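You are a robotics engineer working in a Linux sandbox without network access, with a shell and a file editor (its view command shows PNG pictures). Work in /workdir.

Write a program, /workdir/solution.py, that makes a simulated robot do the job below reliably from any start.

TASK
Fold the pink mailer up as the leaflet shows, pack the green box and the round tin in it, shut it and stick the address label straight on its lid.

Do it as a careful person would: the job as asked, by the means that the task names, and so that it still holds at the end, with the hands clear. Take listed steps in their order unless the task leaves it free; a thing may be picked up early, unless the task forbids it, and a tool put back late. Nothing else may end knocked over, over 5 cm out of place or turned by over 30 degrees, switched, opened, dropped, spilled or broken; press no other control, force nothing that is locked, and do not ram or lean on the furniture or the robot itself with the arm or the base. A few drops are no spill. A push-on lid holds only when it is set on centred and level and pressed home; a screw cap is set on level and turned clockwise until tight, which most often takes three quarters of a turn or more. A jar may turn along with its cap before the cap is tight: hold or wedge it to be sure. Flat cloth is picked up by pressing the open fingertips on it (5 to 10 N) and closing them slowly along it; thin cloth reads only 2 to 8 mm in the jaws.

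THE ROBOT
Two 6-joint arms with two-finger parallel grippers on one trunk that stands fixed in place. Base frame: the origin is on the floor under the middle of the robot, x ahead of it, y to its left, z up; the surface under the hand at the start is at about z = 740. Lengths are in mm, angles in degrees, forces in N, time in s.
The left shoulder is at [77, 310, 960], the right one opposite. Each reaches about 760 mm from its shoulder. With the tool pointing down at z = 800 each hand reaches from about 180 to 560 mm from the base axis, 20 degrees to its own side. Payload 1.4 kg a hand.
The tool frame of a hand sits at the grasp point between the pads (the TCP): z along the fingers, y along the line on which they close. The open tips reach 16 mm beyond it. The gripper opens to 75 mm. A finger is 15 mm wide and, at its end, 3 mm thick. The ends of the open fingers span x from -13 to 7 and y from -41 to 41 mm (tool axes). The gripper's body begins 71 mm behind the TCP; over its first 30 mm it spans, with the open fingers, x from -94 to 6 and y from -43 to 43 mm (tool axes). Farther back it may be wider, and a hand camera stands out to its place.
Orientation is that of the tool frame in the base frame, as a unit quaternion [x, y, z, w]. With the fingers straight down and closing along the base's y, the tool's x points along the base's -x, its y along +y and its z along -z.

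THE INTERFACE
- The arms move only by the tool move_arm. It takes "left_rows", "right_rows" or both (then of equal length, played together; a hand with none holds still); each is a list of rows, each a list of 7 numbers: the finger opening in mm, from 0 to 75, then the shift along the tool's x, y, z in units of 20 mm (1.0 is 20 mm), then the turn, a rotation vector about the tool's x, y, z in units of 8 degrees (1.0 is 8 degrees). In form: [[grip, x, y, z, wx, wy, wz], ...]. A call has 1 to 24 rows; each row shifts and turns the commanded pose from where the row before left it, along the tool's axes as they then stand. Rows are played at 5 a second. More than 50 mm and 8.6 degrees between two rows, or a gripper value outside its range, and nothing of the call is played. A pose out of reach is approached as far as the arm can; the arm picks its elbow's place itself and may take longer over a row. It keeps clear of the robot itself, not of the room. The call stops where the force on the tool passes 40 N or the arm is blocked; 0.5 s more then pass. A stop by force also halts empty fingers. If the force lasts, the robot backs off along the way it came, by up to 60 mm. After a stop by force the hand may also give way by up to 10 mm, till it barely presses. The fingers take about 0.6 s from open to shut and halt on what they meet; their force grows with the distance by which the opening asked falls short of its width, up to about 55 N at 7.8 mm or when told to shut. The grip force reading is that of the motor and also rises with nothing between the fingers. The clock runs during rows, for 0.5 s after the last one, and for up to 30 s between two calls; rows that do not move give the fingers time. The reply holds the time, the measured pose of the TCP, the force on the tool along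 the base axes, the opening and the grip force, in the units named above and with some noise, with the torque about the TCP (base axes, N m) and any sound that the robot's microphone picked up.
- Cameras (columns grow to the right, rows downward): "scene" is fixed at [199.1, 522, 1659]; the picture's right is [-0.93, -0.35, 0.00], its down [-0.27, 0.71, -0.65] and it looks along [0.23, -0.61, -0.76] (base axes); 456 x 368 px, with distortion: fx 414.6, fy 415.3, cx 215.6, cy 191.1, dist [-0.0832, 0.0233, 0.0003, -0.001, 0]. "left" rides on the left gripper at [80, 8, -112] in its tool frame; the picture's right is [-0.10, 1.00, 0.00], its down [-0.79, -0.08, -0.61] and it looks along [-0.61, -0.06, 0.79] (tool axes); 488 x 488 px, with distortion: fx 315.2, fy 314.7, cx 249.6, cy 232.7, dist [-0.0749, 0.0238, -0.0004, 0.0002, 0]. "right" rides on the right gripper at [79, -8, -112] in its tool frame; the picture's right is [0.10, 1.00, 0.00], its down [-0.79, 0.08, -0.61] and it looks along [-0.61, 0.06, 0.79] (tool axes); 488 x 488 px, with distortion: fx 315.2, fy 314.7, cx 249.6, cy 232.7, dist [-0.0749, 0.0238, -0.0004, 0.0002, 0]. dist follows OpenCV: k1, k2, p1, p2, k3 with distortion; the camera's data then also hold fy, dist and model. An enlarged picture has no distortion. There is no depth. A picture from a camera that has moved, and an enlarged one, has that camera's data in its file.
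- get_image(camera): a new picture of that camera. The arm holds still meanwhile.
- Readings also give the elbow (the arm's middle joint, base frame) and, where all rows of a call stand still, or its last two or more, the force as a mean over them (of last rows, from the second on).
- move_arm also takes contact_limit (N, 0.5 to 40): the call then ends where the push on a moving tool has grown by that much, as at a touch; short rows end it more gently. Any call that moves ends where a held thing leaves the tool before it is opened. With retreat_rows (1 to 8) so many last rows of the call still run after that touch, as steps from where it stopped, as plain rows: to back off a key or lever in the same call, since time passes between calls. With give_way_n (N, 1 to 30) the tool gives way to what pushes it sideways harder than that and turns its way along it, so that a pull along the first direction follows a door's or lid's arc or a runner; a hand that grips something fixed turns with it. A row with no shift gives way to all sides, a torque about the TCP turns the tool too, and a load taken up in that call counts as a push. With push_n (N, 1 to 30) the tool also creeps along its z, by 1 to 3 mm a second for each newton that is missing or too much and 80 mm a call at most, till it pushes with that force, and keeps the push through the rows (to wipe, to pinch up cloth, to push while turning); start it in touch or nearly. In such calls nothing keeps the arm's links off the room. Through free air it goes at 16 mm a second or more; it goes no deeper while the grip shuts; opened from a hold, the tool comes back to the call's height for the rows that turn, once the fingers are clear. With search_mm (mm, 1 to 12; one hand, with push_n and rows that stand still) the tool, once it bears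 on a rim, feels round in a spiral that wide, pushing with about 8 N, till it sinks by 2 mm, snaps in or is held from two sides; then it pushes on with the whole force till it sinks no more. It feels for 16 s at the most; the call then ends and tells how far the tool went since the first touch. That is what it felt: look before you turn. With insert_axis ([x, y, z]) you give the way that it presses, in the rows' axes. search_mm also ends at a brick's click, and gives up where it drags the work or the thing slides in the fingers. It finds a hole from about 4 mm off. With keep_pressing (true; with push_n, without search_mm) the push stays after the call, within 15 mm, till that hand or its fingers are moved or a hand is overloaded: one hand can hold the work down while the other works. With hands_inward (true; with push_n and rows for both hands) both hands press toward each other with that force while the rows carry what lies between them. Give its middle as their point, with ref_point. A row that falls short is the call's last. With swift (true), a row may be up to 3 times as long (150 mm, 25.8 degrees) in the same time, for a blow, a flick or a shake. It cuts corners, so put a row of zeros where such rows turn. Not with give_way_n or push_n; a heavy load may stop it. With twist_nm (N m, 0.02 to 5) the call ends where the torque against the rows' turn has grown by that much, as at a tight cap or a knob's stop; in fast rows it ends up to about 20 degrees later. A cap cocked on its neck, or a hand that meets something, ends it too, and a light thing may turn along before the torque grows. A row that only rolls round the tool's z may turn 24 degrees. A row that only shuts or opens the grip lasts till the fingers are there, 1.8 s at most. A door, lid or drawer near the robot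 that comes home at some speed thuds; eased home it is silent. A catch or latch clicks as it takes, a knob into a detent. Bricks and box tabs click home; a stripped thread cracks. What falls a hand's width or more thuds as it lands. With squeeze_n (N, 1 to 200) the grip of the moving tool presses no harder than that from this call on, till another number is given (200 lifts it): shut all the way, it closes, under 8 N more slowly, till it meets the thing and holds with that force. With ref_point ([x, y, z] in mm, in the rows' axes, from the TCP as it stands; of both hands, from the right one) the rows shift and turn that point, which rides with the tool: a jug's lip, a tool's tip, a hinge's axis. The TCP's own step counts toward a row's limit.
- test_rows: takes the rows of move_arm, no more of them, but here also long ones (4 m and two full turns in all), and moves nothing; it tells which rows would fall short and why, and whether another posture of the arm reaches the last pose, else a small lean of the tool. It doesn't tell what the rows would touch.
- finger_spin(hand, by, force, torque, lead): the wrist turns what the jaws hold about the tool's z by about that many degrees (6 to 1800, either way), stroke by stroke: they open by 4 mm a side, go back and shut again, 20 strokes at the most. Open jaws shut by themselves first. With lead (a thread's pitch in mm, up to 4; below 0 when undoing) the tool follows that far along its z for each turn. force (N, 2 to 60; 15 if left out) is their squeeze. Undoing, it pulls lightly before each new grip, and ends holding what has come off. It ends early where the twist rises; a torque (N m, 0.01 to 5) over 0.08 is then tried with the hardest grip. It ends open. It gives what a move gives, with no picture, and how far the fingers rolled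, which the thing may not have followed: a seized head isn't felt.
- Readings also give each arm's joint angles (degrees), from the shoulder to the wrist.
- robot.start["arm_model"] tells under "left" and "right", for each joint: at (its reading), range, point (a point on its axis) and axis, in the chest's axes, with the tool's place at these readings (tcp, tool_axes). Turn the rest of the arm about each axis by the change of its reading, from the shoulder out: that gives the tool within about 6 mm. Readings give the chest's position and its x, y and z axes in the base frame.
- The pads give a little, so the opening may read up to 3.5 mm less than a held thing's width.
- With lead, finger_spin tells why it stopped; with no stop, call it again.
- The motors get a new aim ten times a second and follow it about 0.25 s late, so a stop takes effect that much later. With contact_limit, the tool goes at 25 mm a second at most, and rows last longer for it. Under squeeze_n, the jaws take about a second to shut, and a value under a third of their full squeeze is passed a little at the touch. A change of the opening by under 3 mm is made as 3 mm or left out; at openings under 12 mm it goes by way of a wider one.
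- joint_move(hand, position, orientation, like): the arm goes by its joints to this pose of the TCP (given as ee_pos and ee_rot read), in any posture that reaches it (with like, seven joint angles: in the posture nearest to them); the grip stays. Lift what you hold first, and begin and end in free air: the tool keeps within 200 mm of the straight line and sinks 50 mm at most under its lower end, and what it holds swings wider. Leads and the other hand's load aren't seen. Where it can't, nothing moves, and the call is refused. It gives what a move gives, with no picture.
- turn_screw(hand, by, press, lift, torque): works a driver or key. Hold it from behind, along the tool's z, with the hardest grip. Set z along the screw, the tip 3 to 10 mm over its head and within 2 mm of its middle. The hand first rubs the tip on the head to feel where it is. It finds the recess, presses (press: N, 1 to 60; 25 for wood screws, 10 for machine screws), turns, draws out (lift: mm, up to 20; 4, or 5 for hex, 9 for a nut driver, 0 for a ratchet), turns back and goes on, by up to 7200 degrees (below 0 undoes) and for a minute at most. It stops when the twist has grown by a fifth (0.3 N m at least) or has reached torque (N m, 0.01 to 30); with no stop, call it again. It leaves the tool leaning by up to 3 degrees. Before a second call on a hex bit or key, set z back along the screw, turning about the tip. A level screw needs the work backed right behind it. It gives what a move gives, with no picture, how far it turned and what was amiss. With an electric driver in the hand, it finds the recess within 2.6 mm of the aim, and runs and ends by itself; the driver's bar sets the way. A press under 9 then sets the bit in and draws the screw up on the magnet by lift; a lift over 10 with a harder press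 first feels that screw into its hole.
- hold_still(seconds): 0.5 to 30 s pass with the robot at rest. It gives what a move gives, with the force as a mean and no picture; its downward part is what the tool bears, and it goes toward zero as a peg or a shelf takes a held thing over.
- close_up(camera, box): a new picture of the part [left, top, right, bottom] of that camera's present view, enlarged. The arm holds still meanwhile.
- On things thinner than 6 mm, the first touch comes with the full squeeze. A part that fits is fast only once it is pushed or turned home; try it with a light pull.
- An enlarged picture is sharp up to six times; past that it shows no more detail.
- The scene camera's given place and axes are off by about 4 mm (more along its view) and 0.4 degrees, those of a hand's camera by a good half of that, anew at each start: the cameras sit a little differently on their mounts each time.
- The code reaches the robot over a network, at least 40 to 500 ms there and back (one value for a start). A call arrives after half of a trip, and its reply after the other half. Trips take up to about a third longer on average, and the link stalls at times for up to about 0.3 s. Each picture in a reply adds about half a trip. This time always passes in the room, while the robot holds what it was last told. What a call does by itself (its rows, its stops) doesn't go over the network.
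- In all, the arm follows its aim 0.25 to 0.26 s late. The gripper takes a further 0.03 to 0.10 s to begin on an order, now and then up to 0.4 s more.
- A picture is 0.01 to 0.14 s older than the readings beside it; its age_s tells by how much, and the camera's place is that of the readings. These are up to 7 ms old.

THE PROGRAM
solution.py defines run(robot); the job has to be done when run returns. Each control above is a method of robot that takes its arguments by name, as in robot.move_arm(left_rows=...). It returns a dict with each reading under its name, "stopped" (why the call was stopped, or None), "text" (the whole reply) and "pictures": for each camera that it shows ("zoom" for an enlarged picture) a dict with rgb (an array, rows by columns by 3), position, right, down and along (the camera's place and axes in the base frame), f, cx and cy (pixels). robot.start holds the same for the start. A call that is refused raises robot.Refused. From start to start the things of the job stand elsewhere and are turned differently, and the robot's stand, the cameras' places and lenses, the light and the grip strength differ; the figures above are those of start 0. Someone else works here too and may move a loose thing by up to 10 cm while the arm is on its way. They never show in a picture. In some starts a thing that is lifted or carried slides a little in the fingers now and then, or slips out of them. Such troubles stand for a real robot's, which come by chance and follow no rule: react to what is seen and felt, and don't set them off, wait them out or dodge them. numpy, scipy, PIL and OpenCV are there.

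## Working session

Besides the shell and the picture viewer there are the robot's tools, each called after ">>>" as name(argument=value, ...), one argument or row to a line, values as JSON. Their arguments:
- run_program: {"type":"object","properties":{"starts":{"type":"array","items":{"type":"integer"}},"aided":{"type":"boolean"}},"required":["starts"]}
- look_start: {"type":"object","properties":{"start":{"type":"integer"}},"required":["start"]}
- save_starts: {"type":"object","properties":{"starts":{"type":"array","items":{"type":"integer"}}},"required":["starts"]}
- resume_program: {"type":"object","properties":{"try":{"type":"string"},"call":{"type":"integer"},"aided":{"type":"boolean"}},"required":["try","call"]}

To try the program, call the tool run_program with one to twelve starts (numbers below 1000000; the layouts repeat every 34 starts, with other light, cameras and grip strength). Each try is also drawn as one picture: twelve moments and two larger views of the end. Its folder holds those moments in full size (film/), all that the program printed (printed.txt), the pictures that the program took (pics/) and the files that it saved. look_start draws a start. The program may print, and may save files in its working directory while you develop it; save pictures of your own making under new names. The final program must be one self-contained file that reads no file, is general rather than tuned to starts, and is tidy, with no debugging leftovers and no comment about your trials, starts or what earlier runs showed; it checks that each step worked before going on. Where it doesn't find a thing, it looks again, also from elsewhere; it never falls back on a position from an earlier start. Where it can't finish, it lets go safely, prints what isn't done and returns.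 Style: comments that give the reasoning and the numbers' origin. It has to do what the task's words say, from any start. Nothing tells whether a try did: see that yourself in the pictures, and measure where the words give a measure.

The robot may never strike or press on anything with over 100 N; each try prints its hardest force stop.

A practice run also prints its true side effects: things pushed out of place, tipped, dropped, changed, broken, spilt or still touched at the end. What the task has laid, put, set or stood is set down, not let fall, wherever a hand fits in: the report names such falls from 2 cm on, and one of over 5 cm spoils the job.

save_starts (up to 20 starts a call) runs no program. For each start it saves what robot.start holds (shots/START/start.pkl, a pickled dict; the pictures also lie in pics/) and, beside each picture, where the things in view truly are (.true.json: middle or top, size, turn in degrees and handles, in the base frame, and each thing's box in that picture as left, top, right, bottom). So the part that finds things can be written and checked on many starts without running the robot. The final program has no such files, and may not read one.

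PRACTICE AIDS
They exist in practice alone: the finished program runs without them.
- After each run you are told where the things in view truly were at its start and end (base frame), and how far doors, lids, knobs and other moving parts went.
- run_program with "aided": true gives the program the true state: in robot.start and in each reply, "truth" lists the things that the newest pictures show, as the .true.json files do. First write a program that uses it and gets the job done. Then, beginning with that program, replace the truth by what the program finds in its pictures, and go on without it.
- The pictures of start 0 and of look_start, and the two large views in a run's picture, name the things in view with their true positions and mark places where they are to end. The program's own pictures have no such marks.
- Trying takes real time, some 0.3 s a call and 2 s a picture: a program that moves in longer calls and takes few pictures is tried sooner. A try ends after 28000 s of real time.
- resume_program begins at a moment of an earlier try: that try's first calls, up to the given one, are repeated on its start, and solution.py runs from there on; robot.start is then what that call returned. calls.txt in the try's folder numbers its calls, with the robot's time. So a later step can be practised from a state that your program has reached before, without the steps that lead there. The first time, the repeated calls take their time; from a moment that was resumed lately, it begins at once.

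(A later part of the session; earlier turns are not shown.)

```bash
cd /workdir; sed -n 376,400p runs/109_start349/log.txt | cut -c1-230; sed -n 479,495p runs/109_start349/log.txt | cut -c1-230; ls runs/109_start349/pics | grep right.png | tr '\n' ' '; cat tmp/load.py
```

```text
#423 639.1 ===== ck9 @421 packing the tin
   PLAN [368.6  26.5  -0.5] -> [368.6  26.5  -0.5] cost 0 () 0.0s
#424 640.3 travel/travel L1 at [ -8.  141.3 234. ] d [-3.3  1.3 -2.2] r [0.3 0.9 0.1] F [-2.6  1.6 -0.1] 
#426 LOOK l sup 0.92 err [-1. -2. -0.] {} moved [-0.  1.  0.] true [368.5  27.2  -0.2] tilt 0 lid=-1 tuck=-1 Lfe=90 Lo=90 Lt=83 Li=96 Lw=-13 Rfe=90 Rt=80 Rw=13 ?F,B,Lbe,Rbe,Ro,Ri | 0.2s
   INSIDE tin False
#427 642.4 travel/travel L5 at [-54.3 278.7 167.1] d [-0.6 -1.5  1.5] r [-0.  -0.2  0.2] F [-3.2 -0.2 -1.8] 
#428 FIND tin [405.3 292.6 748.5] -62.4 0.74 true [405.5 291.1 109.8 748. ]
   GRIP tin [ 2.4 -2.4 -9.4] (np.float64(20.0), np.float64(4.0))
   GRIP tin [ 2.4 -2.4 -9.4] (np.float64(20.0), np.float64(4.0))
   GRIP tin [ 2.4 -2.4 -9.4] (np.float64(20.0), np.float64(4.0))
#429 643.9 travel/travel L4 at [ 35.  266.8  73.7] d [-0.3 -0.6 -0.3] r [-0.  -0.  -0.1] F [-5.4 -0.3 -0.1] w 65.5 
    ! stopped in row 5 (left hand): the force on the tool passed its limit at 40 N (the readings are from after the stop); the commanded pose is now the measured one
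#431 645.9 pack/pick_up L5 at [ 33.1 267.2   5.2] d [-2.2 -0.1  1.2] r [ 0.1  0.3 -0.2] F [-0.3 -0.8 -0.3] w 65.5 stopped in row 5 (left hand): the force on the tool passed its limit at 40 N (the readings are from after the stop);
   PRINT packing the tin: stopped in row 5 (left hand): the force on the tool passed its limit at 40 N (the readings are from after the stop); the commanded pose is now the measured one
#432 648.6 travel/travel L8 at [-95.6  84.1 233.6] d [ 0.9  2.5 -2.6] r [-0.2 -0.1 -0. ] F [-0.3  0.2 -2. ] 
#435 LOOK l sup 0.92 err [ 1. -1. -0.] {} moved [1. 2. 0.] true [368.5  27.2  -0.2] tilt 0 lid=-1 tuck=-1 Lfe=90 Lt=83 Lw=-13 Rfe=90 Ro=90 Rt=80 Ri=99 Rw=13 ?F,B,Lbe,Lo,Li,Rbe | 0.4s
   PLAN [369.2  26.   -0.3] -> [369.2  26.   -0.3] cost 0 () 0.0s
#436 651.8 travel/travel L6 at [ -2.8 139.4 234.4] d [ 1.9 -0.7 -1.9] r [ 0.1  0.3 -0.2] F [-4.8  1.1 -3. ] 
#438 LOOK l sup 0.88 err [-0. -1. -0.] {} moved [-1.  1.  0.] true [368.5  27.2  -0.2] tilt 0 lid=-1 tuck=-1 Lfe=90 Lo=90 Lt=83 Li=96 Lw=-13 Rfe=90 Rt=80 Rw=13 ?F,B,Lbe,Rbe,Ro,Ri | 0.1s
   INSIDE tin False
#439 653.8 travel/travel L5 at [-54.2 280.8 166.3] d [-0.5 -0.4  0.7] r [0.2 0.2 0.1] F [2.3 0.1 1.5] 
#440 FIND tin [404.9 289.5 748.5] 65.9 0.82 true [404.5 288.1 105.8 749. ]
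   GRIP tin [-0.9 -3.3 -9.4] (np.float64(20.0), np.float64(4.0))
   GRIP tin [-0.9 -3.3 -9.4] (np.float64(20.0), np.float64(4.0))
   GRIP tin [-0.9 -3.3 -9.4] (np.float64(20.0), np.float64(4.0))
#531 795.3 ===== ck14 @529 laying the label on
   LABEL None
   PLAN [368.9  21.3  -9. ] -> [398.   21.5  -9. ] cost 2 () 0.4s
#532 799.2 travel/travel R8 at [ -38.7 -256.2  156.9] d [-1.3  1.2 -3. ] r [-0.3  0.2 -0.1] F [-1.4  0.8 -1.4] 
#533 800.8 travel/travel R5 at [  13.3 -225.7  231.4] d [ 0.2 -0.5 -0.9] r [-0.  -0.  -0.1] F [-4.2 -3.  -3.3] 
#535 803.1 travel/travel R8 at [  97.6 -286.1  235.6] d [ 1.1 -0.2  3.3] r [ 0.2 -0.1 -0.1] F [3.2 2.  1.8] 
#537 805.3 travel/travel R7 at [  58.3 -291.9  157.5] d [-0.3 -0.5  0.4] r [ 0.  -0.1  0. ] F [6.4 1.4 1.8] 
#539 807.0 travel/travel R5 at [ 177.2 -211.3  157.6] d [-0.4  0.6  0.6] r [0.3 0.3 0.1] F [-0.8 -0.7  0.9] 
#541 809.1 travel/travel R7 at [ -59.3 -383.1  157.4] d [-0.9 -3.1  0.4] r [-0.5  0.1 -0.1] F [5.1 1.9 1.3] 
#543 811.1 travel/travel R6 at [ 166.1 -397.8  155.7] d [-0.1 -1.9 -1.3] r [ 0.2  0.1 -0.3] F [-8.2  0.8 -1. ] 
#545 813.2 travel/travel R7 at [  10.8 -135.9  155.2] d [-3.1  0.5 -1.9] r [ 0.  -0.1  0.4] F [-1.1 -1.7 -1.1] 
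#547 815.5 travel/travel R8 at [   0.8 -493.1  155.3] d [ 1.6  0.  -1.7] r [-0.1  0.1 -0.1] F [ 3.9 -1.  -2.1] 
   PRINT laying the label on: the label is nowhere to be seen
#549 817.2 travel/travel L5 at [-95.1  79.2 237.8] d [ 1.4 -2.4  1.5] r [-0.1 -0.1 -0.4] F [-3.   3.1 -3.3] 
#551 LOOK l sup 0.89 err [ 1. -1. -1.] {} moved [ 1. -1.  1.] true [369.5  20.2  -8.2] tilt 0 F=89 B=91 lid=91 tuck=88 Lfe=90 Lo=90 Lt=83 Li=96 Lw=89 Rt=80 Ri=99 ?Lbe,Rfe,Rbe,Ro,Rw | 0.1s
   LABEL None
   PLAN [370.1  19.   -9. ] -> [398.  20.  -9.] cost 2 () 0.3s
000_right.png 007_right.png 033_right.png 035_right.png 037_right.png 040_right.png 042_right.png 044_right.png 046_right.png 049_right.png 051_right.png 057_right.png 064_right.png 066_right.png 134_right.png 136_right.png 241_right.png 251_right.png 253_right.png 263_right.png 265_right.png 272_right.png 286_right.png 288_right.png 303_right.png 305_right.png 314_right.png 316_right.png 334_right.png 336_right.png 345_right.png 347_right.png 365_right.png 367_right.png 382_right.png 499_right.png 501_right.png 510_right.png 512_right.png 517_right.png 543_right.png 545_right.png 557_right.png 559_right.png 563_right.png 565_right.png 567_right.png 569_right.png 571_right.png 573_right.png 575_right.png 577_right.png 583_right.png 585_right.png 587_right.png 589_right.png 591_right.png 593_right.png 595_right.png 597_right.png 599_right.png 605_right.png 607_right.png 609_right.png 611_right.png 613_right.png 615_right.png 617_right.png 619_right.png import glob,pickle,time,json,sys
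for _f in sorted(glob.glob('/workdir/src/[a-y]_*.py')): exec(compile(open(_f).read(),_f,'exec'))
np.set_printoptions(precision=2,suppress=True,linewidth=220)
def truth0(n):
    T={}
    for cc in ['scene','left','right']:
        for t in json.load(open(f'/workdir/shots/{n%34}/pics/000_{cc}.true.json'))['things']: T[t['name']]=t
    return T
def draw(view,m,size=None):
    im=view.rgb[...,::-1].copy(); S=2; im=cv2.resize(im,None,fx=S,fy=S,interpolation=cv2.INTER_CUBIC)
    for p in view.contour()[0]: 
        x,y=np.round((p+.5)*S-.5).astype(int)
        if 0<=y<im.shape[0] and 0<=x<im.shape[1]: im[y,x]=(0,255,255)
    if m is not None:
        P,W,_=m.edges(view.eye); k=view.sees(P)
        for p,kk in zip(view.project(P),k): cv2.circle(im,np.round((p+.5)*S-.5).astype(int).tolist(),2,(0,160,0) if kk else (255,0,0),-1)
    return im if size is None else cv2.resize(im,(size,size*im.shape[0]//im.shape[1]),interpolation=cv2.INTER_AREA)
def sheet(ims,cols,out='/workdir/tmp/a.png'):
    H=max(i.shape[0] for i in ims); W=max(i.shape[1] for i in ims)
    ims=[cv2.copyMakeBorder(i,0,H-i.shape[0],0,W-i.shape[1],0) for i in ims]; ims+=[ims[0]*0]*(-len(ims)%cols)
    cv2.imwrite(out,np.vstack([np.hstack(ims[i:i+cols]) for i in range(0,len(ims),cols)]))
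def label(im,t): cv2.putText(im,str(t),(4,18),0,.6,(0,0,0),4); cv2.putText(im,str(t),(4,18),0,.6,(0,255,255),1); return im
def unslim(d):
    if d['rgb'].ndim<3: d=dict(d,rgb=cv2.imdecode(d['rgb'],1))
    v=View(dict(rgb=d['rgb'],position=d['eye'],right=d['R'][:,0],down=d['R'][:,1],along=d['R'][:,2],f=d['focal'][0],fy=d['focal'][1],cx=d['middle'][0],cy=d['middle'][1],dist=d['dist']),d['robot'])
    for k in ('side','joints','mount'):
        if k in d: setattr(v,k,d[k])
    return v
def dataset(r):
    D=pickle.load(open(f'/workdir/runs/{r}/data.pkl','rb')); n=int(r.split('start')[1]); T=truth0(n); t=T['pink mailer']
    a=vec(*t['centre'][:2],t['yaw']+90); b=D['place']; G={}
    for k,v in T.items():
        if "centre" not in v: continue
        G[k]=vec(*(rz(b[2]-a[2])[:2,:2]@(vec(*v['centre'][:2])-a[:2])+b[:2]),v['centre'][2],v.get('yaw',0)+b[2]-a[2])
    return D,Mailer((0,0,TABLE),np.eye(3)).placed(*b),G
```

```bash
cd /workdir; cat runs/109_start359/log.txt | sed -n '25,260p' | cut -c1-200
```

```text
#47 51.5 travel/travel L5 at [ 67.7 193.2 183.3] d [-1.7 -0.5 -0.4] r [ 0.1  0.1 -0.1] F [-0.7  1.2  0.1] 
#48 53.6 travel/travel R7 at [ -72.1 -153.5  184.1] d [-1.2  2.6  0.4] r [0.1 0.  0. ] F [ 1.  -0.8  1.6] 
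#51 58.4 travel/travel L5 at [216.2 201.4 242.2] d [ 2.9 -1.  -0.4] r [-0.1  0.1 -0.1] F [-0.  -1.4 -0.5] 
#53 59.7 travel/travel L2 at [204.3 229.  227.3] d [-0.4 -0.5 -0.4] r [ 0.1 -0.1 -0.2] F [-2.5  0.3 -0.9] 
#55 61.8 travel/travel R6 at [  46.4 -382.5  190.8] d [ 0.7 -5.1  3.5] r [-0.6 -0.4 -0.2] F [-4.9  3.6 -2.8] 
#57 63.2 travel/travel R3 at [ -36.6 -384.7  226.7] d [-0.2  0.3 -1.1] r [0.3 0.5 0.3] F [ 0.1  0.3 -1.9] 
SURVEY [219.   41.6  21.4] gauge (array([223.,  42.,  22.]), array([219. ,  41.6,  21.4])) edge 78.14847842091461 {'green box': (array([403.1, 284.9, 749. ]), -2), 'tin': (array([435.7, 361. , 748.5])
#58 63.2 ===== ck0 @57 raising the back wall
   PLAN [219.   41.6  21.4] -> [256.    4.   21.4] cost 5 () 1.0s
   PLAN [219.   41.6  21.4] -> [278.   43.   21.4] cost 6 () 1.1s
   PLAN [219.   41.6  21.4] -> [256.   41.5  21.4] cost 5 ('green box', 'tin') 0.7s
   PLAN [219.   41.6  21.4] -> [278.   43.   21.4] cost 6 ('green box', 'tin') 0.8s
#59 70.3 travel/travel R8 at [ -1.1 -66.4  75.5] d [-3.1 -3.5 -2.5] r [0.1 0.3 0.1] F [-2.9 -2.1  0.5] w 50.0 
#60 71.5 drag/hold_base R3 at [  0.3 -49.4  17.7] d [-1.7  0.6 -1.1] r [-0.1 -0.1 -0.2] F [-1.  -1.   1.3] w 50.0 
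    ! right hand out of reach, approached as far as the arm can: row 4 (row 4: the arm would meet the robot's body; short by 6.0 mm and 1.0 degrees)
    ! right hand out of reach, approached as far as the arm can: row 1 (row 1: the arm would meet the robot's body; short by 13.0 mm and 2.0 degrees)
    ! right hand out of reach, approached as far as the arm can: row 1 (row 1: the arm would meet the robot's body; short by 20.0 mm and 3.0 degrees)
#63 74.7 drag/hold_base R6 at [  0.2 -50.5   3.1] d [-1.8 -0.5 -1.7] r [-0.2  0.  -0.2] F [-0.5  0.1  3.8] w 50.0 
    ! right hand out of reach, approached as far as the arm can: row 1 (row 1: the arm would meet the robot's body; short by 20.0 mm and 4.0 degrees)
#64 75.5 lay_out/drag R1 at [  0.8 -51.4   3.1] d [-1.2 -1.4 -1.6] r [-0.4  0.1 -0.1] F [1.  1.7 3.5] w 50.0 
#65 77.2 drag/haul R5 at [ 17.7 -97.    2.8] d [-5.   1.6 -2. ] r [0.5 0.4 0.8] F [0.1 4.1 4.2] w 49.9 
#66 78.0 drag/haul R1 at [  21.2 -100.3    2.6] d [-6.4 -0.2 -2.1] r [-0.1  0.9  0.6] F [-1.4  3.   7.5] w 49.9 
#67 80.9 drag/let_go R11 at [ 10.6 -78.6  99.8] d [0.6 0.9 2.8] r [ 0.3 -0.5 -0. ] F [ 0.3 -0.  -1.4] w 50.0 
#68 82.7 travel/travel R6 at [-97.6 -82.6 240.1] d [-1.1 -1.   3.9] r [ 0.  -0.3 -0.1] F [ 1.8 -0.7 -0.9] 
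#71 LOOK r sup 0.78 err [-1.  1.  0.] {} moved [-6.  4.  2.] true [244.8  13.4  23.4] tilt 0  ?B,lid,tuck,Lfe,Lo,Lt,Li,Rw | 0.3s
   PLAN [243.9  14.7  23.7] -> [402.   96.5  37. ] cost 28 () 0.6s
   PLAN [243.9  14.7  23.7] -> [366.   45.5   0. ] cost 54 () 0.9s
   CHOSE 0 left [402.   96.5  37. ] cost 3494  rim -66
#72 87.7 travel/travel R5 at [ -27.2 -132.4  234.7] d [ 1.4  1.2 -1.5] r [-0.   0.1 -0.2] F [ 1.7  1.7 -0.1] 
#74 LOOK r sup 0.94 err [-0.  1.  0.] {} moved [ 1. -1. -0.] true [244.8  13.4  23.4] tilt 0  ?lid,tuck,Lfe,Lo,Lt,Li,Rw | 0.3s
#75 91.0 travel/travel L10 at [177.4 136.3  86.8] d [-0.1  1.7 -0.7] r [0.1 0.4 0.2] F [-2.7 -0.2  3.7] w 60.0 
#76 92.3 raise_back/lift_lid L3 at [179.1 125.4  39.6] d [1.6 0.7 2.1] r [ 0.1 -0.3  0.1] F [0.6 1.5 3.8] w 60.0 
#77 94.0 travel/travel R5 at [ 74.7 -93.3  36.8] d [-0.9 -0.5 -6. ] r [ 0.1  0.3 -0.1] F [-4.3 -2.1  2.3] 
#78 94.8 lift_lid/pinch_up R1 at [ 73.5 -93.6  23.6] d [-2.1 -0.8 -2.2] r [-0.1  0.5  0. ] F [-2.2 -1.3  1.2] 
#79 95.8 lift_lid/pinch_up R2 at [ 75.4 -93.3  11.9] d [-0.2 -0.5  0.1] r [ 0.3 -0.1 -0.1] F [-0.8 -0.6  0.5] 
#80 98.5 lift_lid/pinch_up R10 at [ 74.7 -93.2  -2.9] d [-0.9 -0.4 -0.7] r [-1.  -0.1  0.3] F [-3.4  1.4 20.1] 
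#81 99.9 lift_lid/pinch_up R3 at [ 76.  -93.4  -3. ] d [ 0.4 -0.6 -0.8] r [-1.2 -0.   0.5] F [-0.5  0.6 20.4] w 64.1 
#82 101.8 lift_lid/pinch_up R6 at [ 75.3 -91.8   6.4] d [ 3.8  0.4 -3. ] r [-0.5 -0.9  0.8] F [ 3.9  0.8 16. ] w 56.4 
#83   >> [241.8  14.4  22.4] tilt 0 B=11 Rbe=15 ?F,Lfe,Lo,Lt,Li
#84 104.0 raise_back/lift_lid L7 at [175.5  49.1  33.8] d [-0.8  6.4 -9.5] r [1.9 0.7 1. ] F [-0.7  4.  -0.6] w 60.1 
#85 105.3 raise_back/lift_lid R2 at [ 78.5 -95.    7.9] d [ 7.  -2.8 -1.5] r [-1.3 -1.8  0.2] F [ 0.7  0.  14.8] w 66.0 
#86 108.7 hold_base/let_go R14 at [ 56.7 -96.1 104.3] d [2.5 0.2 1.9] r [-0.4 -0.5  0.3] F [ 2.5  0.1 -1.7] w 66.5 
#87 109.8 travel/travel R2 at [  1.3 -60.1  79.8] d [-0.7  2.8  2.7] r [0.2 0.4 0.1] F [ 1.1 -0.2  1.7] w 49.8 
#88 111.0 lift_lid/hold_base R3 at [  0.5 -49.6  17.2] d [-1.5  0.4 -0.6] r [0.1 0.1 0.2] F [-0.8 -1.9  2.1] w 49.8 
#89 113.7 lift_lid/hold_base R10 at [ -0.5 -52.    1.6] d [-2.5 -2.  -2.2] r [-0.3  0.3 -0.3] F [ 0.9  1.3 18. ] w 49.7 
#90   >> [243.8  15.4  19.4] tilt 1 B=12 lid=3 Lw=16 Rfe=1 Rbe=2 Ro=2 Rt=1 Ri=1 ?Lfe,Lo,Lt,Li,Rw
#91 118.9 raise_back/lift_lid L22 at [ 72.7  63.8 114.4] d [-6.   4.4 -4.1] r [ 0.9  1.6 -0.2] F [ 3.2 -0.4 -1.4] w 49.0 
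#92   >> [243.8  15.4  19.4] tilt 0 B=67 lid=8 Lw=14 Rfe=1 Rbe=2 Ro=1 Rt=1 Ri=1 ?Lfe,Lo,Lt,Li,Rw
#93 120.9 raise_back/lift_lid L6 at [ 96.1  61.4 110.3] d [-4.6 -0.6 -1.5] r [-0.5  0.4 -1.2] F [0.  1.8 0.4] w 2.4 g 59 
#94 122.1 _run_code/raise_back L2 at [108.2  61.  103.8] d [-4.2 -1.  -0.3] r [-0.5  0.7 -1. ] F [1.8 2.2 2.2] w 2.4 g 59 
#95 125.5 stand_by/let_go R14 at [  3.2 -71.3  97.1] d [ 1.2 -0.6  1. ] r [ 0.3 -0.3 -0.3] F [ 0.3  0.9 -1.3] w 49.8 
#96 127.2 travel/travel R5 at [ -85.4 -222.5  158. ] d [-1.3 -0.7 -1.8] r [-0.1  0.1  0.3] F [ 0.5 -0.2 -0.4] 
   PLAN [244.5  14.3  23.7] -> [402.   96.5  37. ] cost 29 () 0.5s
   PLAN [244.5  14.3  23.7] -> [366.   45.5   0. ] cost 54 () 0.6s
   CHOSE 0 left [402.   96.5  37. ] cost 29  rim 10
#97 129.2 raise_back/shift L1 at [110.   58.9 112.1] d [-2.5 -3.1  3. ] r [-0.9  1.  -0.1] F [-4.8  3.   0.3] w 2.3 g 59 
#98 132.5 raise_back/shift L13 at [109.2  58.  111.8] d [-3.2 -4.   2.7] r [-0.8  1.   0.1] F [-2.9  1.   0.3] w 2.2 g 60 
#99 134.6 travel/travel R7 at [-96.  -80.7 235.4] d [ 0.5  0.9 -0.8] r [ 0.1  0.1 -0.3] F [-8.6 -0.6 -4.6] 
#101 136.1 travel/travel R3 at [ -91.4 -145.6  229.1] d [-2.7 -1.3 -2.1] r [-0.   0.7 -0.1] F [-7.2  1.4 -4.1] 
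#103 LOOK r sup 0.86 err [-1.  2.  0.] {} moved [ 8. -6. -2.] true [409.5  90.7  35.4] tilt 3 B=56 lid=10 Lw=3 Rbe=2 ?F,Rfe,Ro,Rt,Ri | 0.7s
#104   >> [409.5  90.7  35.4] tilt 3 B=56 lid=10 Lw=3 Rbe=2 ?F,Rfe,Ro,Rt,Ri
#105 139.1 travel/travel R5 at [ -20.6 -174.    78.6] d [ 3.1 -0.   0.1] r [-0.1 -0.6  0.2] F [ 8.5 -0.8 -0.6] w 36.4 
#106 140.3 raise_back/hold_base R3 at [ -17.1 -173.6   16.4] d [-2.1  0.4 -1.9] r [ 0.2  0.5 -0.1] F [ 1.  -0.1  1.9] w 36.4 
#107 142.6 raise_back/hold_base R8 at [ -16.1 -173.4   -0.8] d [-1.1  0.6 -5. ] r [-0.2  0.5  0.1] F [ 5.  -1.8 13.4] w 36.2 
#108 146.6 _run_code/raise_back L17 at [-40.4  67.4  75.6] d [-2.5  5.4 -3. ] r [ 0.8  0.4 -0.3] F [-1.   3.3  8.5] w 2.3 g 59 
#110   >> [406.5  88.8  36.4] tilt 0 lid=1 Lbe=-6 Rfe=1 Rbe=-6 ?F,B,tuck,Lt,Li
#111 162.5 _run_code/raise_back L12 at [ 77.8  65.5 115.9] d [-3.1  3.5 -2.5] r [1.  1.5 0.7] F [-4.3  2.5 -0.9] w 2.2 g 59 
#112 164.3 _run_code/raise_back L6 at [ 83.  138.8 145.2] d [ 2.1 -3.2  1.9] r [-0.4 -0.8  0.1] F [ 2.9 -0.8 -0.8] w 49.4 
#113 167.4 raise_back/let_go R12 at [ -27.3 -174.7  100.5] d [ 1.6 -0.7  2.5] r [-0.  -0.2  0. ] F [-10.4   1.5  -1.1] w 36.4 
#114 169.2 travel/travel L5 at [-28.3 128.3 238.8] d [ 0.3 -5.3  2.6] r [-1.  -0.3 -0.1] F [ 1.5 -1.  -2.1] 
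#116 171.5 travel/travel L7 at [-143.4   74.   229.4] d [ 0.4 -2.4 -1.8] r [-0.2 -0.1 -0. ] F [ 0.8  4.1 -2.8] 
#118 LOOK l sup 0.88 err [1. 2. 1.] {} moved [-1. -4. -0.] true [407.5  88.8  35.4] tilt 0 F=1 B=75 lid=1 Rfe=1 Rbe=-1 ?Lfe,Lbe,Lo,Lt,Li,Lw | 0.8s
#118 171.5 ===== ck1 @116 raising the front wall
   PLAN [408.1  90.7  36.2] -> [368.   13.5 -35. ] cost 109 () 1.0s
   PLAN [408.1  90.7  36.2] -> [392.   79.   31.2] cost 8 () 1.0s
#119 176.1 travel/travel R3 at [ -96.8 -201.8  157.5] d [-1.3  0.2 -2.4] r [-0.   0.4  0.1] F [ 6.1 -1.5  0.8] 
#120 179.9 travel/travel L13 at [ 93.2 142.2 142.9] d [0.6 0.2 0.5] r [-0.  0.  0.] F [0.6 0.5 0.2] w 59.5 
#121 181.3 raise_front/hold_lid L4 at [ 90.3  60.1 118.7] d [-2.4 -1.9  1.3] r [-0.  -0.2 -0.2] F [-2.2  2.4  0.6] w 59.5 
#122 182.6 raise_front/hold_lid L3 at [ 77.6  60.6 121.7] d [ 2.7 -1.4  2.1] r [-0.5 -0.5 -0. ] F [-2.   0.1 -0.1] w 2.2 g 58 
#123 183.7 _run_code/raise_front L2 at [ 70.6  63.7 133.3] d [-0.1  1.7 -2. ] r [0.2 0.3 0.4] F [ 3.1 -1.9 -1.7] w 2.2 g 59 
#124 184.9 _run_code/raise_front L3 at [ 98.3  63.1 154.3] d [ 1.6  1.1 -0.2] r [ 0.2 -0.4  0.3] F [-1.8  0.4 -1. ] w 2.2 g 59 
#125   >> [392.5  82.9  30.4] tilt 1 B=71 tuck=1 Lbe=-1 Lw=4 Rfe=1 ?F,Lfe,Lt,Li,Rbe,Ro
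#126 187.4 travel/travel R8 at [-116.2  -55.5   70.8] d [-0.1 -3.4 -0.3] r [ 0.1 -0.2 -0.7] F [ 3.3  0.2 -2.2] 
#127 189.4 _run_code/raise_front R7 at [-55.3 -32.2  34. ] d [-1.4  2.8  0.9] r [ 0.1 -0.1  0.3] F [-5.2 -1.9  2.2] 
#128 191.5 _run_code/raise_front L5 at [ 98.6  62.  113.3] d [ 1.9  0.  -0.3] r [-0.3 -0.5 -0. ] F [2.8 0.  1.7] w 49.4 
#129   >> [394.5  81.9  30.4] tilt 12 F=1 B=78 tuck=1 Lbe=-1 Lw=6 Rfe=1 Rbe=-1 Ro=1 ?Lo,Lt,Li,Ri,Rw
#130 193.7 hold_base/let_go L7 at [111.  118.5 181.9] d [ 1.2 -0.1  0.5] r [-0.3 -0.3 -0.1] F [-2.3 -0.9 -1.2] w 49.4 
#131 195.6 travel/travel L6 at [22.9 92.8 64.5] d [ 0.9  1.3 -0.9] r [ 0.1 -0.   0.1] F [ 0.3 -0.7  3. ] w 39.5 
#132 196.8 raise_front/hold_base L3 at [21.2 57.  19.2] d [-0.8 -1.   1.9] r [-0.5  0.1 -0.1] F [-1.5  2.3  2.2] w 39.5 
#133 199.7 raise_front/hold_base L11 at [23.2 57.3  2.7] d [ 1.2 -0.7 -0.6] r [-0.1 -0.2  0.5] F [ 0.  -0.1 18.5] w 39.4 
#134   >> [404.4  79.8  32.4] tilt 0 F=12 B=73 Lbe=-2 Lo=1 Lw=6 Rfe=1 ?tuck,Rbe,Rt,Ri,Rw
#135 205.0 _run_code/raise_front R22 at [  6.6 -33.5  31.8] d [13.3  1.5  3. ] r [ 0.  -3.5  0.6] F [-13.6   1.1   4.7] w 35.2 
#136   >> [408.5  81.7  34.4] tilt 0 F=135 B=72 Lfe=-1 Lbe=-2 Lw=6 Rfe=-1 Rbe=-1 ?tuck,Li,Rt,Ri,Rw
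#137 206.4 _run_code/raise_front R3 at [  8.4 -33.4  30. ] d [15.1  1.6  1.2] r [ 0.1 -3.8  0.7] F [0.3 2.2 7.9] w 35.0 
#138 207.6 _run_code/raise_front R2 at [ 10.3 -34.4  27.1] d [17.   0.6 -1.7] r [ 0.  -4.4  0.8] F [ 6.2  2.5 11.6] w 35.3 
#140 210.5 _run_code/raise_front R1 at [ 11.2 -34.6  26.5] d [17.9  0.4 -2.3] r [-0.1 -4.5  0.7] F [-5.   0.8 15.2] w 35.5 
#142 213.5 _run_code/raise_front R1 at [ 11.6 -34.6  25.6] d [18.3  0.4 -3.2] r [-0.1 -4.7  0.8] F [-6.6  1.3 15.4] w 35.5 
#144 216.5 _run_code/raise_front R1 at [ 11.6 -34.6  25.2] d [18.3  0.4 -3.6] r [-0.1 -4.6  0.8] F [-8.2  1.  15.9] w 35.6 
#146 219.6 _run_code/raise_front R1 at [ 11.4 -34.6  25.1] d [18.1  0.4 -3.7] r [-0.  -4.8  0.8] F [-12.1   0.9  15.8] w 35.5 
#148 222.5 _run_code/raise_front R1 at [ 11.9 -34.6  25.6] d [18.5  0.4 -3.2] r [-0.  -4.8  0.8] F [-7.4  1.  14.9] w 35.5 
#150   >> [408.5  81.7  34.4] tilt 0 F=142 B=72 Lfe=-16 Lbe=-2 Lw=6 Rfe=-16 Rbe=-1 ?tuck,Li,Rt,Ri,Rw
#151 229.1 _run_code/raise_front R18 at [-50.6 -36.4  92. ] d [ 0.5 -1.4  0.9] r [-0.1 -0.1  0.1] F [ 0.1 -0.3 -1.5] w 43.9 
#152 232.7 raise_front/let_go L15 at [ 22.7 111.5  78.1] d [ 0.7 -0.   0.4] r [ 0.2 -0.1  0.2] F [ 1.3 -1.1 -2.5] w 36.2 
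#153 234.6 travel/travel R6 at [-103.8  -72.1  240.4] d [-0.6 -1.   4.2] r [ 0.2 -0.6  0.1] F [3.8 0.4 1.5] 
#155 236.5 travel/travel R5 at [ -30.1 -125.2  185.5] d [ 0.6  0.2 -2.2] r [0.  0.1 0.1] F [-9.4  0.1 -2.8] 
#157 LOOK r sup 0.87 err [0. 1. 1.] {} moved [10. -1.  3.] true [408.5  81.7  34.4] tilt 0 F=85 B=72 Lfe=-4 Lbe=-2 Lw=6 Rfe=-4 ?tuck,Rbe,Ro,Rt,Ri | 0.8s
   PLAN [408.9  82.8  35.3] -> [372.  24. -35.] cost 71 () 0.9s
   PLAN [408.9  82.8  35.3] -> [388.  83.  30.] cost 8 () 1.0s
#158 241.0 travel/travel R3 at [ -95.3 -202.2  157.7] d [-0.5  1.3 -2.2] r [ 0.1  0.3 -0.2] F [ 5.6 -1.6  0.5] 
#159 242.9 travel/travel L6 at [100.3 139.6 143.4] d [ 3.6 -2.4  2.2] r [-0.4 -0.8  0.1] F [-2.3  0.9  2.7] w 60.2 
#160 244.3 raise_front/hold_lid L4 at [ 96.2  62.  115.7] d [-0.6  0.  -0.6] r [ 0.3  0.5 -0.1] F [2.  0.9 1.2] w 60.2 
#161 245.6 raise_front/hold_lid L3 at [ 75.9  61.  120.2] d [ 1.1 -1.   0.7] r [-0.2 -0.3 -0. ] F [ 4.  -0.4  0.3] w 2.2 g 59 
#162 246.7 _run_code/raise_front L2 at [ 68.3  64.9 132.2] d [-2.4  2.9 -3. ] r [ 0.4  0.4 -0. ] F [-0.2  1.6  0.4] w 2.2 g 60 
#163 248.1 _run_code/raise_front L4 at [101.1  63.5 113.5] d [ 0.5  1.5 -1.4] r [ 0.3 -0.5  0.1] F [-1.9  0.1 -0.5] w 2.2 g 58 
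#164   >> [387.5  84.   29.4] tilt 5 B=72 tuck=1 Lbe=-1 Lw=4 Rfe=-4 ?F,Lfe,Li,Rbe,Ro,Rt
#165 250.0 travel/travel R5 at [-51.9 -61.4  88.3] d [-0.8  2.2 -0.7] r [-0.3  0.2  0.1] F [-6.1 -0.  -0.2] w 38.9 
#166 251.6 _run_code/raise_front R5 at [-43.  -36.3  47.3] d [ 0.4 -1.3  1.1] r [ 0.2 -0.  -0. ] F [-4.  -0.1 -0.8] w 38.9 
#167 253.1 _run_code/raise_front L2 at [100.7  62.  110.8] d [ 0.1 -0.  -1.2] r [-0.3 -0.2 -0. ] F [-1.2  0.2  0.6] w 49.8 
#168   >> [388.5  83.9  29.4] tilt 0 F=84 B=71 tuck=1 Lbe=-1 Lw=6 Rfe=-4 Rbe=-1 ?Lfe,Lo,Lt,Li,Ri
#169 255.3 hold_base/let_go L7 at [119.1 118.7 179.4] d [2.6 0.2 0.7] r [-0.1 -0.4 -0.1] F [-6.4  0.8 -1.8] w 49.8 
#170 257.4 travel/travel L7 at [18.5 95.2 63.8] d [-3.5  3.7 -1.6] r [-0.1  0.1  0. ] F [1.6 0.5 2.8] w 39.8 
#171 258.7 raise_front/hold_base L3 at [20.7 58.1 17.1] d [-1.3  0.1 -0.1] r [ 0.  -0.1 -0.1] F [-1.7  1.4  2. ] w 39.8 
#172 261.5 raise_front/hold_base L11 at [20.5 61.1  3.1] d [-1.5  3.1 -0.2] r [0.6 0.3 0.1] F [-1.1  1.  21.7] w 39.7 
#173   >> [390.5  82.9  29.4] tilt 0 F=84 B=70 Lfe=-4 Lbe=-2 Lw=6 Rfe=-4 ?tuck,Rbe,Rt,Ri,Rw
#174 265.1 _run_code/raise_front R13 at [ 23.5 -45.5  18.5] d [ 30.2 -10.5 -10.3] r [-1.5 -7.2  0.8] F [-13.6  -0.5   1.1] w 36.1 
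#175   >> [390.5  82.9  29.4] tilt 0 F=85 B=70 Lfe=-4 Lbe=-2 Rfe=-4 Rbe=-1 ?lid,tuck,Li,Lw,Ri
#176 266.5 _run_code/raise_front R3 at [ 20.2 -51.    5.1] d [ 26.9 -16.  -23.7] r [-3.1 -6.9  1.2] F [-5.2  0.4  0.8] w 36.1 
#177 267.6 _run_code/raise_front R2 at [ 21.8 -53.1   3. ] d [ 28.5 -18.1 -25.8] r [-3.5 -7.2  1.6] F [-14.   -0.2   6.8] w 35.8 
#179 270.6 _run_code/raise_front R1 at [ 23.  -55.    3.3] d [ 29.7 -20.  -25.5] r [-3.6 -7.2  1.4] F [-10.8   0.9   7.8] w 35.8 
#181 273.6 _run_code/raise_front R1 at [ 23.3 -54.4   3.2] d [ 30.  -19.4 -25.6] r [-3.7 -7.4  1.5] F [ 8.2 -0.4  7.4] w 35.6 
#183 276.6 _run_code/raise_front R1 at [ 23.6 -54.4   2.8] d [ 30.3 -19.4 -26. ] r [-3.7 -7.4  1.5] F [ 0.8 -0.   9.5] w 35.6 
#185 279.7 _run_code/raise_front R1 at [ 24.1 -54.3   2.7] d [ 30.8 -19.3 -26.1] r [-3.6 -7.8  1.8] F [ 5.6 -0.  10. ] w 35.6 
#187 282.7 _run_code/raise_front R1 at [ 24.  -55.3   2.3] d [ 30.6 -20.3 -26.5] r [-3.7 -7.4  1.7] F [-11.6  -0.1   9.5] w 35.5 
#189   >> [390.5  82.9  29.4] tilt 0 F=85 B=69 Lfe=-4 Lbe=-2 Lw=6 Rfe=-4 Rbe=-1 ?lid,tuck,Li,Ri,Rw
#190 289.3 _run_code/raise_front R18 at [-50.3 -37.7  92.7] d [ 0.8 -2.7  1.6] r [-0.2 -0.3 -0.2] F [-0.1 -0.8 -2.2] w 44.0 
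#191 292.9 raise_front/let_go L15 at [ 22.2 109.4  79.5] d [ 0.2 -2.1  1.8] r [ 0.  -0.1 -0.1] F [ 0.2 -1.4 -2.6] w 39.8 
#192 294.9 travel/travel R6 at [-101.   -74.1  237.4] d [ 2.2 -3.   1.2] r [ 0.  -0.3 -0.2] F [8.9 1.8 2.9] 
#194 296.8 travel/travel R5 at [ -48.2 -168.9  229.8] d [-0.5 -1.4 -1.4] r [ 0.1 -0.2 -0.2] F [1.1 0.2 1.1] 
#196 LOOK r sup 0.89 err [-1.  2.  1.] {Lfe: -6} moved [-3. -5. -1.] true [391.5  81.9  29.4] tilt 0 F=70 B=68 tuck=1 Lfe=-4 Lbe=-2 Lw=6 ?Rfe,Rbe,Ro,Rt,Ri | 2.1s
   PLAN [390.9  84.2  30.1] -> [390.   21.5 -29. ] cost 80 () 0.9s
   PLAN [390.9  84.2  30.1] -> [390.9  84.2  30.1] cost 9 () 0.0s
#197 301.7 travel/travel R4 at [ -90.4 -211.4  158.7] d [ 0.   0.7 -1.1] r [-0.2  0.1  0.2] F [ 6.6 -0.2  2.1] 
#198 303.8 travel/travel L7 at [109.7 139.9 138.8] d [ 1.7 -2.1  1.6] r [-0.  -0.  -0.1] F [-1.9  0.2  2.3] w 59.6 
#199 305.2 raise_front/hold_lid L4 at [108.3  60.8 112. ] d [ 0.3 -1.2 -0.2] r [-0.2 -0.   0. ] F [-2.9  2.   0.6] w 59.6 
#200 306.5 raise_front/hold_lid L3 at [ 74.7  63.1 119.5] d [-0.2  1.1 -0.1] r [0.1 0.2 0.1] F [ 1.9 -0.4  0.3] w 2.2 g 59 
#201 307.6 _run_code/raise_front L2 at [ 70.2  63.9 133.6] d [-0.5  1.9 -1.6] r [0.4 0.3 0. ] F [ 5.6 -1.2 -0.1] w 2.2 g 59 
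#202 309.2 _run_code/raise_front L5 at [113.5  62.  108.8] d [ 2.2  0.  -1. ] r [ 0.2 -0.5 -0.1] F [-0.7  0.4 -1.1] w 2.2 g 60 
#203   >> [394.5  85.9  29.4] tilt 10 B=71 lid=-1 tuck=1 Lbe=-1 Lw=5 Rfe=-4 ?F,Lfe,Rbe,Ro,Rt,Ri
#204 311.1 travel/travel R5 at [-64.3 -63.5  85.3] d [-0.3  0.2 -1.4] r [ 0.1  0.7 -0.1] F [3.5 0.2 0. ] w 44.0 
#205 312.8 _run_code/raise_front R5 at [-50.4 -34.9  46. ] d [1.5 0.1 1.9] r [-0.1 -0.   0.2] F [ 5.4 -0.4 -1.1] w 44.0 
#206 314.3 _run_code/raise_front L2 at [112.6  61.9 105.7] d [ 1.3 -0.1 -1.1] r [-0.2 -0.3  0. ] F [-0.3  0.4  0.9] w 50.4 
#207   >> [393.5  85.9  29.4] tilt 0 F=70 B=70 lid=-1 tuck=1 Lbe=-1 Lw=6 Rfe=-4 Rbe=-1 ?Lfe,Lo,Lt,Li,Rw
#208 316.6 hold_base/let_go L7 at [132.8 118.9 172.3] d [0.4 0.3 1.4] r [-0.2 -0.2  0. ] F [-9.6  0.5 -1.8] w 50.4 
#209 318.8 travel/travel L8 at [21.6 92.6 65.3] d [-0.4  1.1 -0.1] r [-0.   0.   0.1] F [ 1.5 -0.3  2.4] w 38.4 
#210 320.1 raise_front/hold_base L3 at [22.4 56.6 18.4] d [ 0.4 -1.4  1.2] r [-0.   0.2 -0. ] F [-2.8  3.6  4.6] w 38.4 
#211 322.9 raise_front/hold_base L11 at [18.3 62.4  2.5] d [-3.7  4.4 -0.7] r [0.7 0.3 0. ] F [-1.4  0.8 23.8] w 38.4 
#212   >> [395.5  83.9  29.4] tilt 0 F=70 B=70 lid=-1 Lfe=-4 Lbe=-1 Lw=6 Rfe=-4 ?tuck,Rbe,Rt,Ri,Rw
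#213 326.8 _run_code/raise_front R15 at [ 24.5 -43.5  20.3] d [31.2 -8.5 -8.5] r [-1.4 -7.7  1.1] F [ 3.4 -0.1  1.3] w 35.8 
#214   >> [395.5  83.9  29.4] tilt 0 F=85 B=68 Lfe=-4 Lbe=-1 Rfe=-4 Rbe=-1 ?lid,tuck,Li,Lw,Ri
#215 328.3 _run_code/raise_front R3 at [ 18.1 -47.5   6.4] d [ 24.8 -12.5 -22.4] r [-2.8 -6.2  1.4] F [9.6 0.4 2. ] w 35.6 
#216 329.3 _run_code/raise_front R2 at [ 18.7 -50.2   3.9] d [ 25.4 -15.2 -24.9] r [-3.1 -6.1  1.5] F [-14.1  -0.4   6.8] w 35.4 
#218 332.3 _run_code/raise_front R1 at [ 19.1 -50.8   3.2] d [ 25.8 -15.8 -25.6] r [-3.3 -6.4  1.5] F [-9.4 -0.1  9. ] w 35.2 
#220 335.3 _run_code/raise_front R1 at [ 19.9 -51.    3.7] d [ 26.5 -16.  -25.2] r [-3.7 -6.5  1.9] F [0.1 0.1 9.6] w 35.2 
#222 338.2 _run_code/raise_front R1 at [ 19.3 -50.5   2.7] d [ 26.  -15.5 -26.1] r [-3.8 -6.5  2. ] F [-2.  -0.7 11. ] w 35.2 
#224 341.2 _run_code/raise_front R1 at [ 19.7 -51.4   2.2] d [ 26.4 -16.4 -26.6] r [-3.7 -6.5  2. ] F [-12.6   1.4  10.9] w 35.0 
#226 344.2 _run_code/raise_front R1 at [ 20.1 -51.1   2.9] d [ 26.8 -16.1 -25.9] r [-3.9 -6.9  2. ] F [-1.  -0.6 11.4] w 35.0 
#228   >> [395.5  84.9  29.4] tilt 0 F=85 B=67 Lfe=-4 Lbe=-1 Lw=6 Rfe=-4 Rbe=-1 ?lid,tuck,Li,Ri,Rw
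#229 350.8 _run_code/raise_front R18 at [-48.7 -35.1  93.3] d [ 2.4 -0.1  2.1] r [-0.1 -0.1  0.1] F [ 0.4  0.6 -0.6] w 43.7 
#230 354.4 raise_front/let_go L15 at [ 20.6 112.   77.4] d [-1.4  0.5 -0.3] r [ 0.2 -0.2 -0.1] F [ 1.5 -2.2 -1.6] w 38.4 
#231 356.3 travel/travel R6 at [-104.4  -70.3  236.6] d [-1.2  0.8  0.3] r [ 0.2 -0.4  0.4] F [-0.3 -0.7 -1.5] 
#233 358.2 travel/travel R5 at [ -32.1 -126.4  188. ] d [-1.5 -1.   0.4] r [-0.2 -0.1 -0.3] F [-4.8 -0.6 -1.3] 
#235 LOOK r sup 0.91 err [-0.  2.  0.] {Lfe: 14} moved [-1. -4. -1.] true [396.5  83.9  29.4] tilt 0 F=71 B=67 lid=-1 Lfe=-4 Lbe=-1 Lw=6 Rfe=-4 ?tuck,Rbe,Ro,Rt,Ri | 1.3s
===== FAILED raising the front wall
   PRINT FAILED raising the front wall
```

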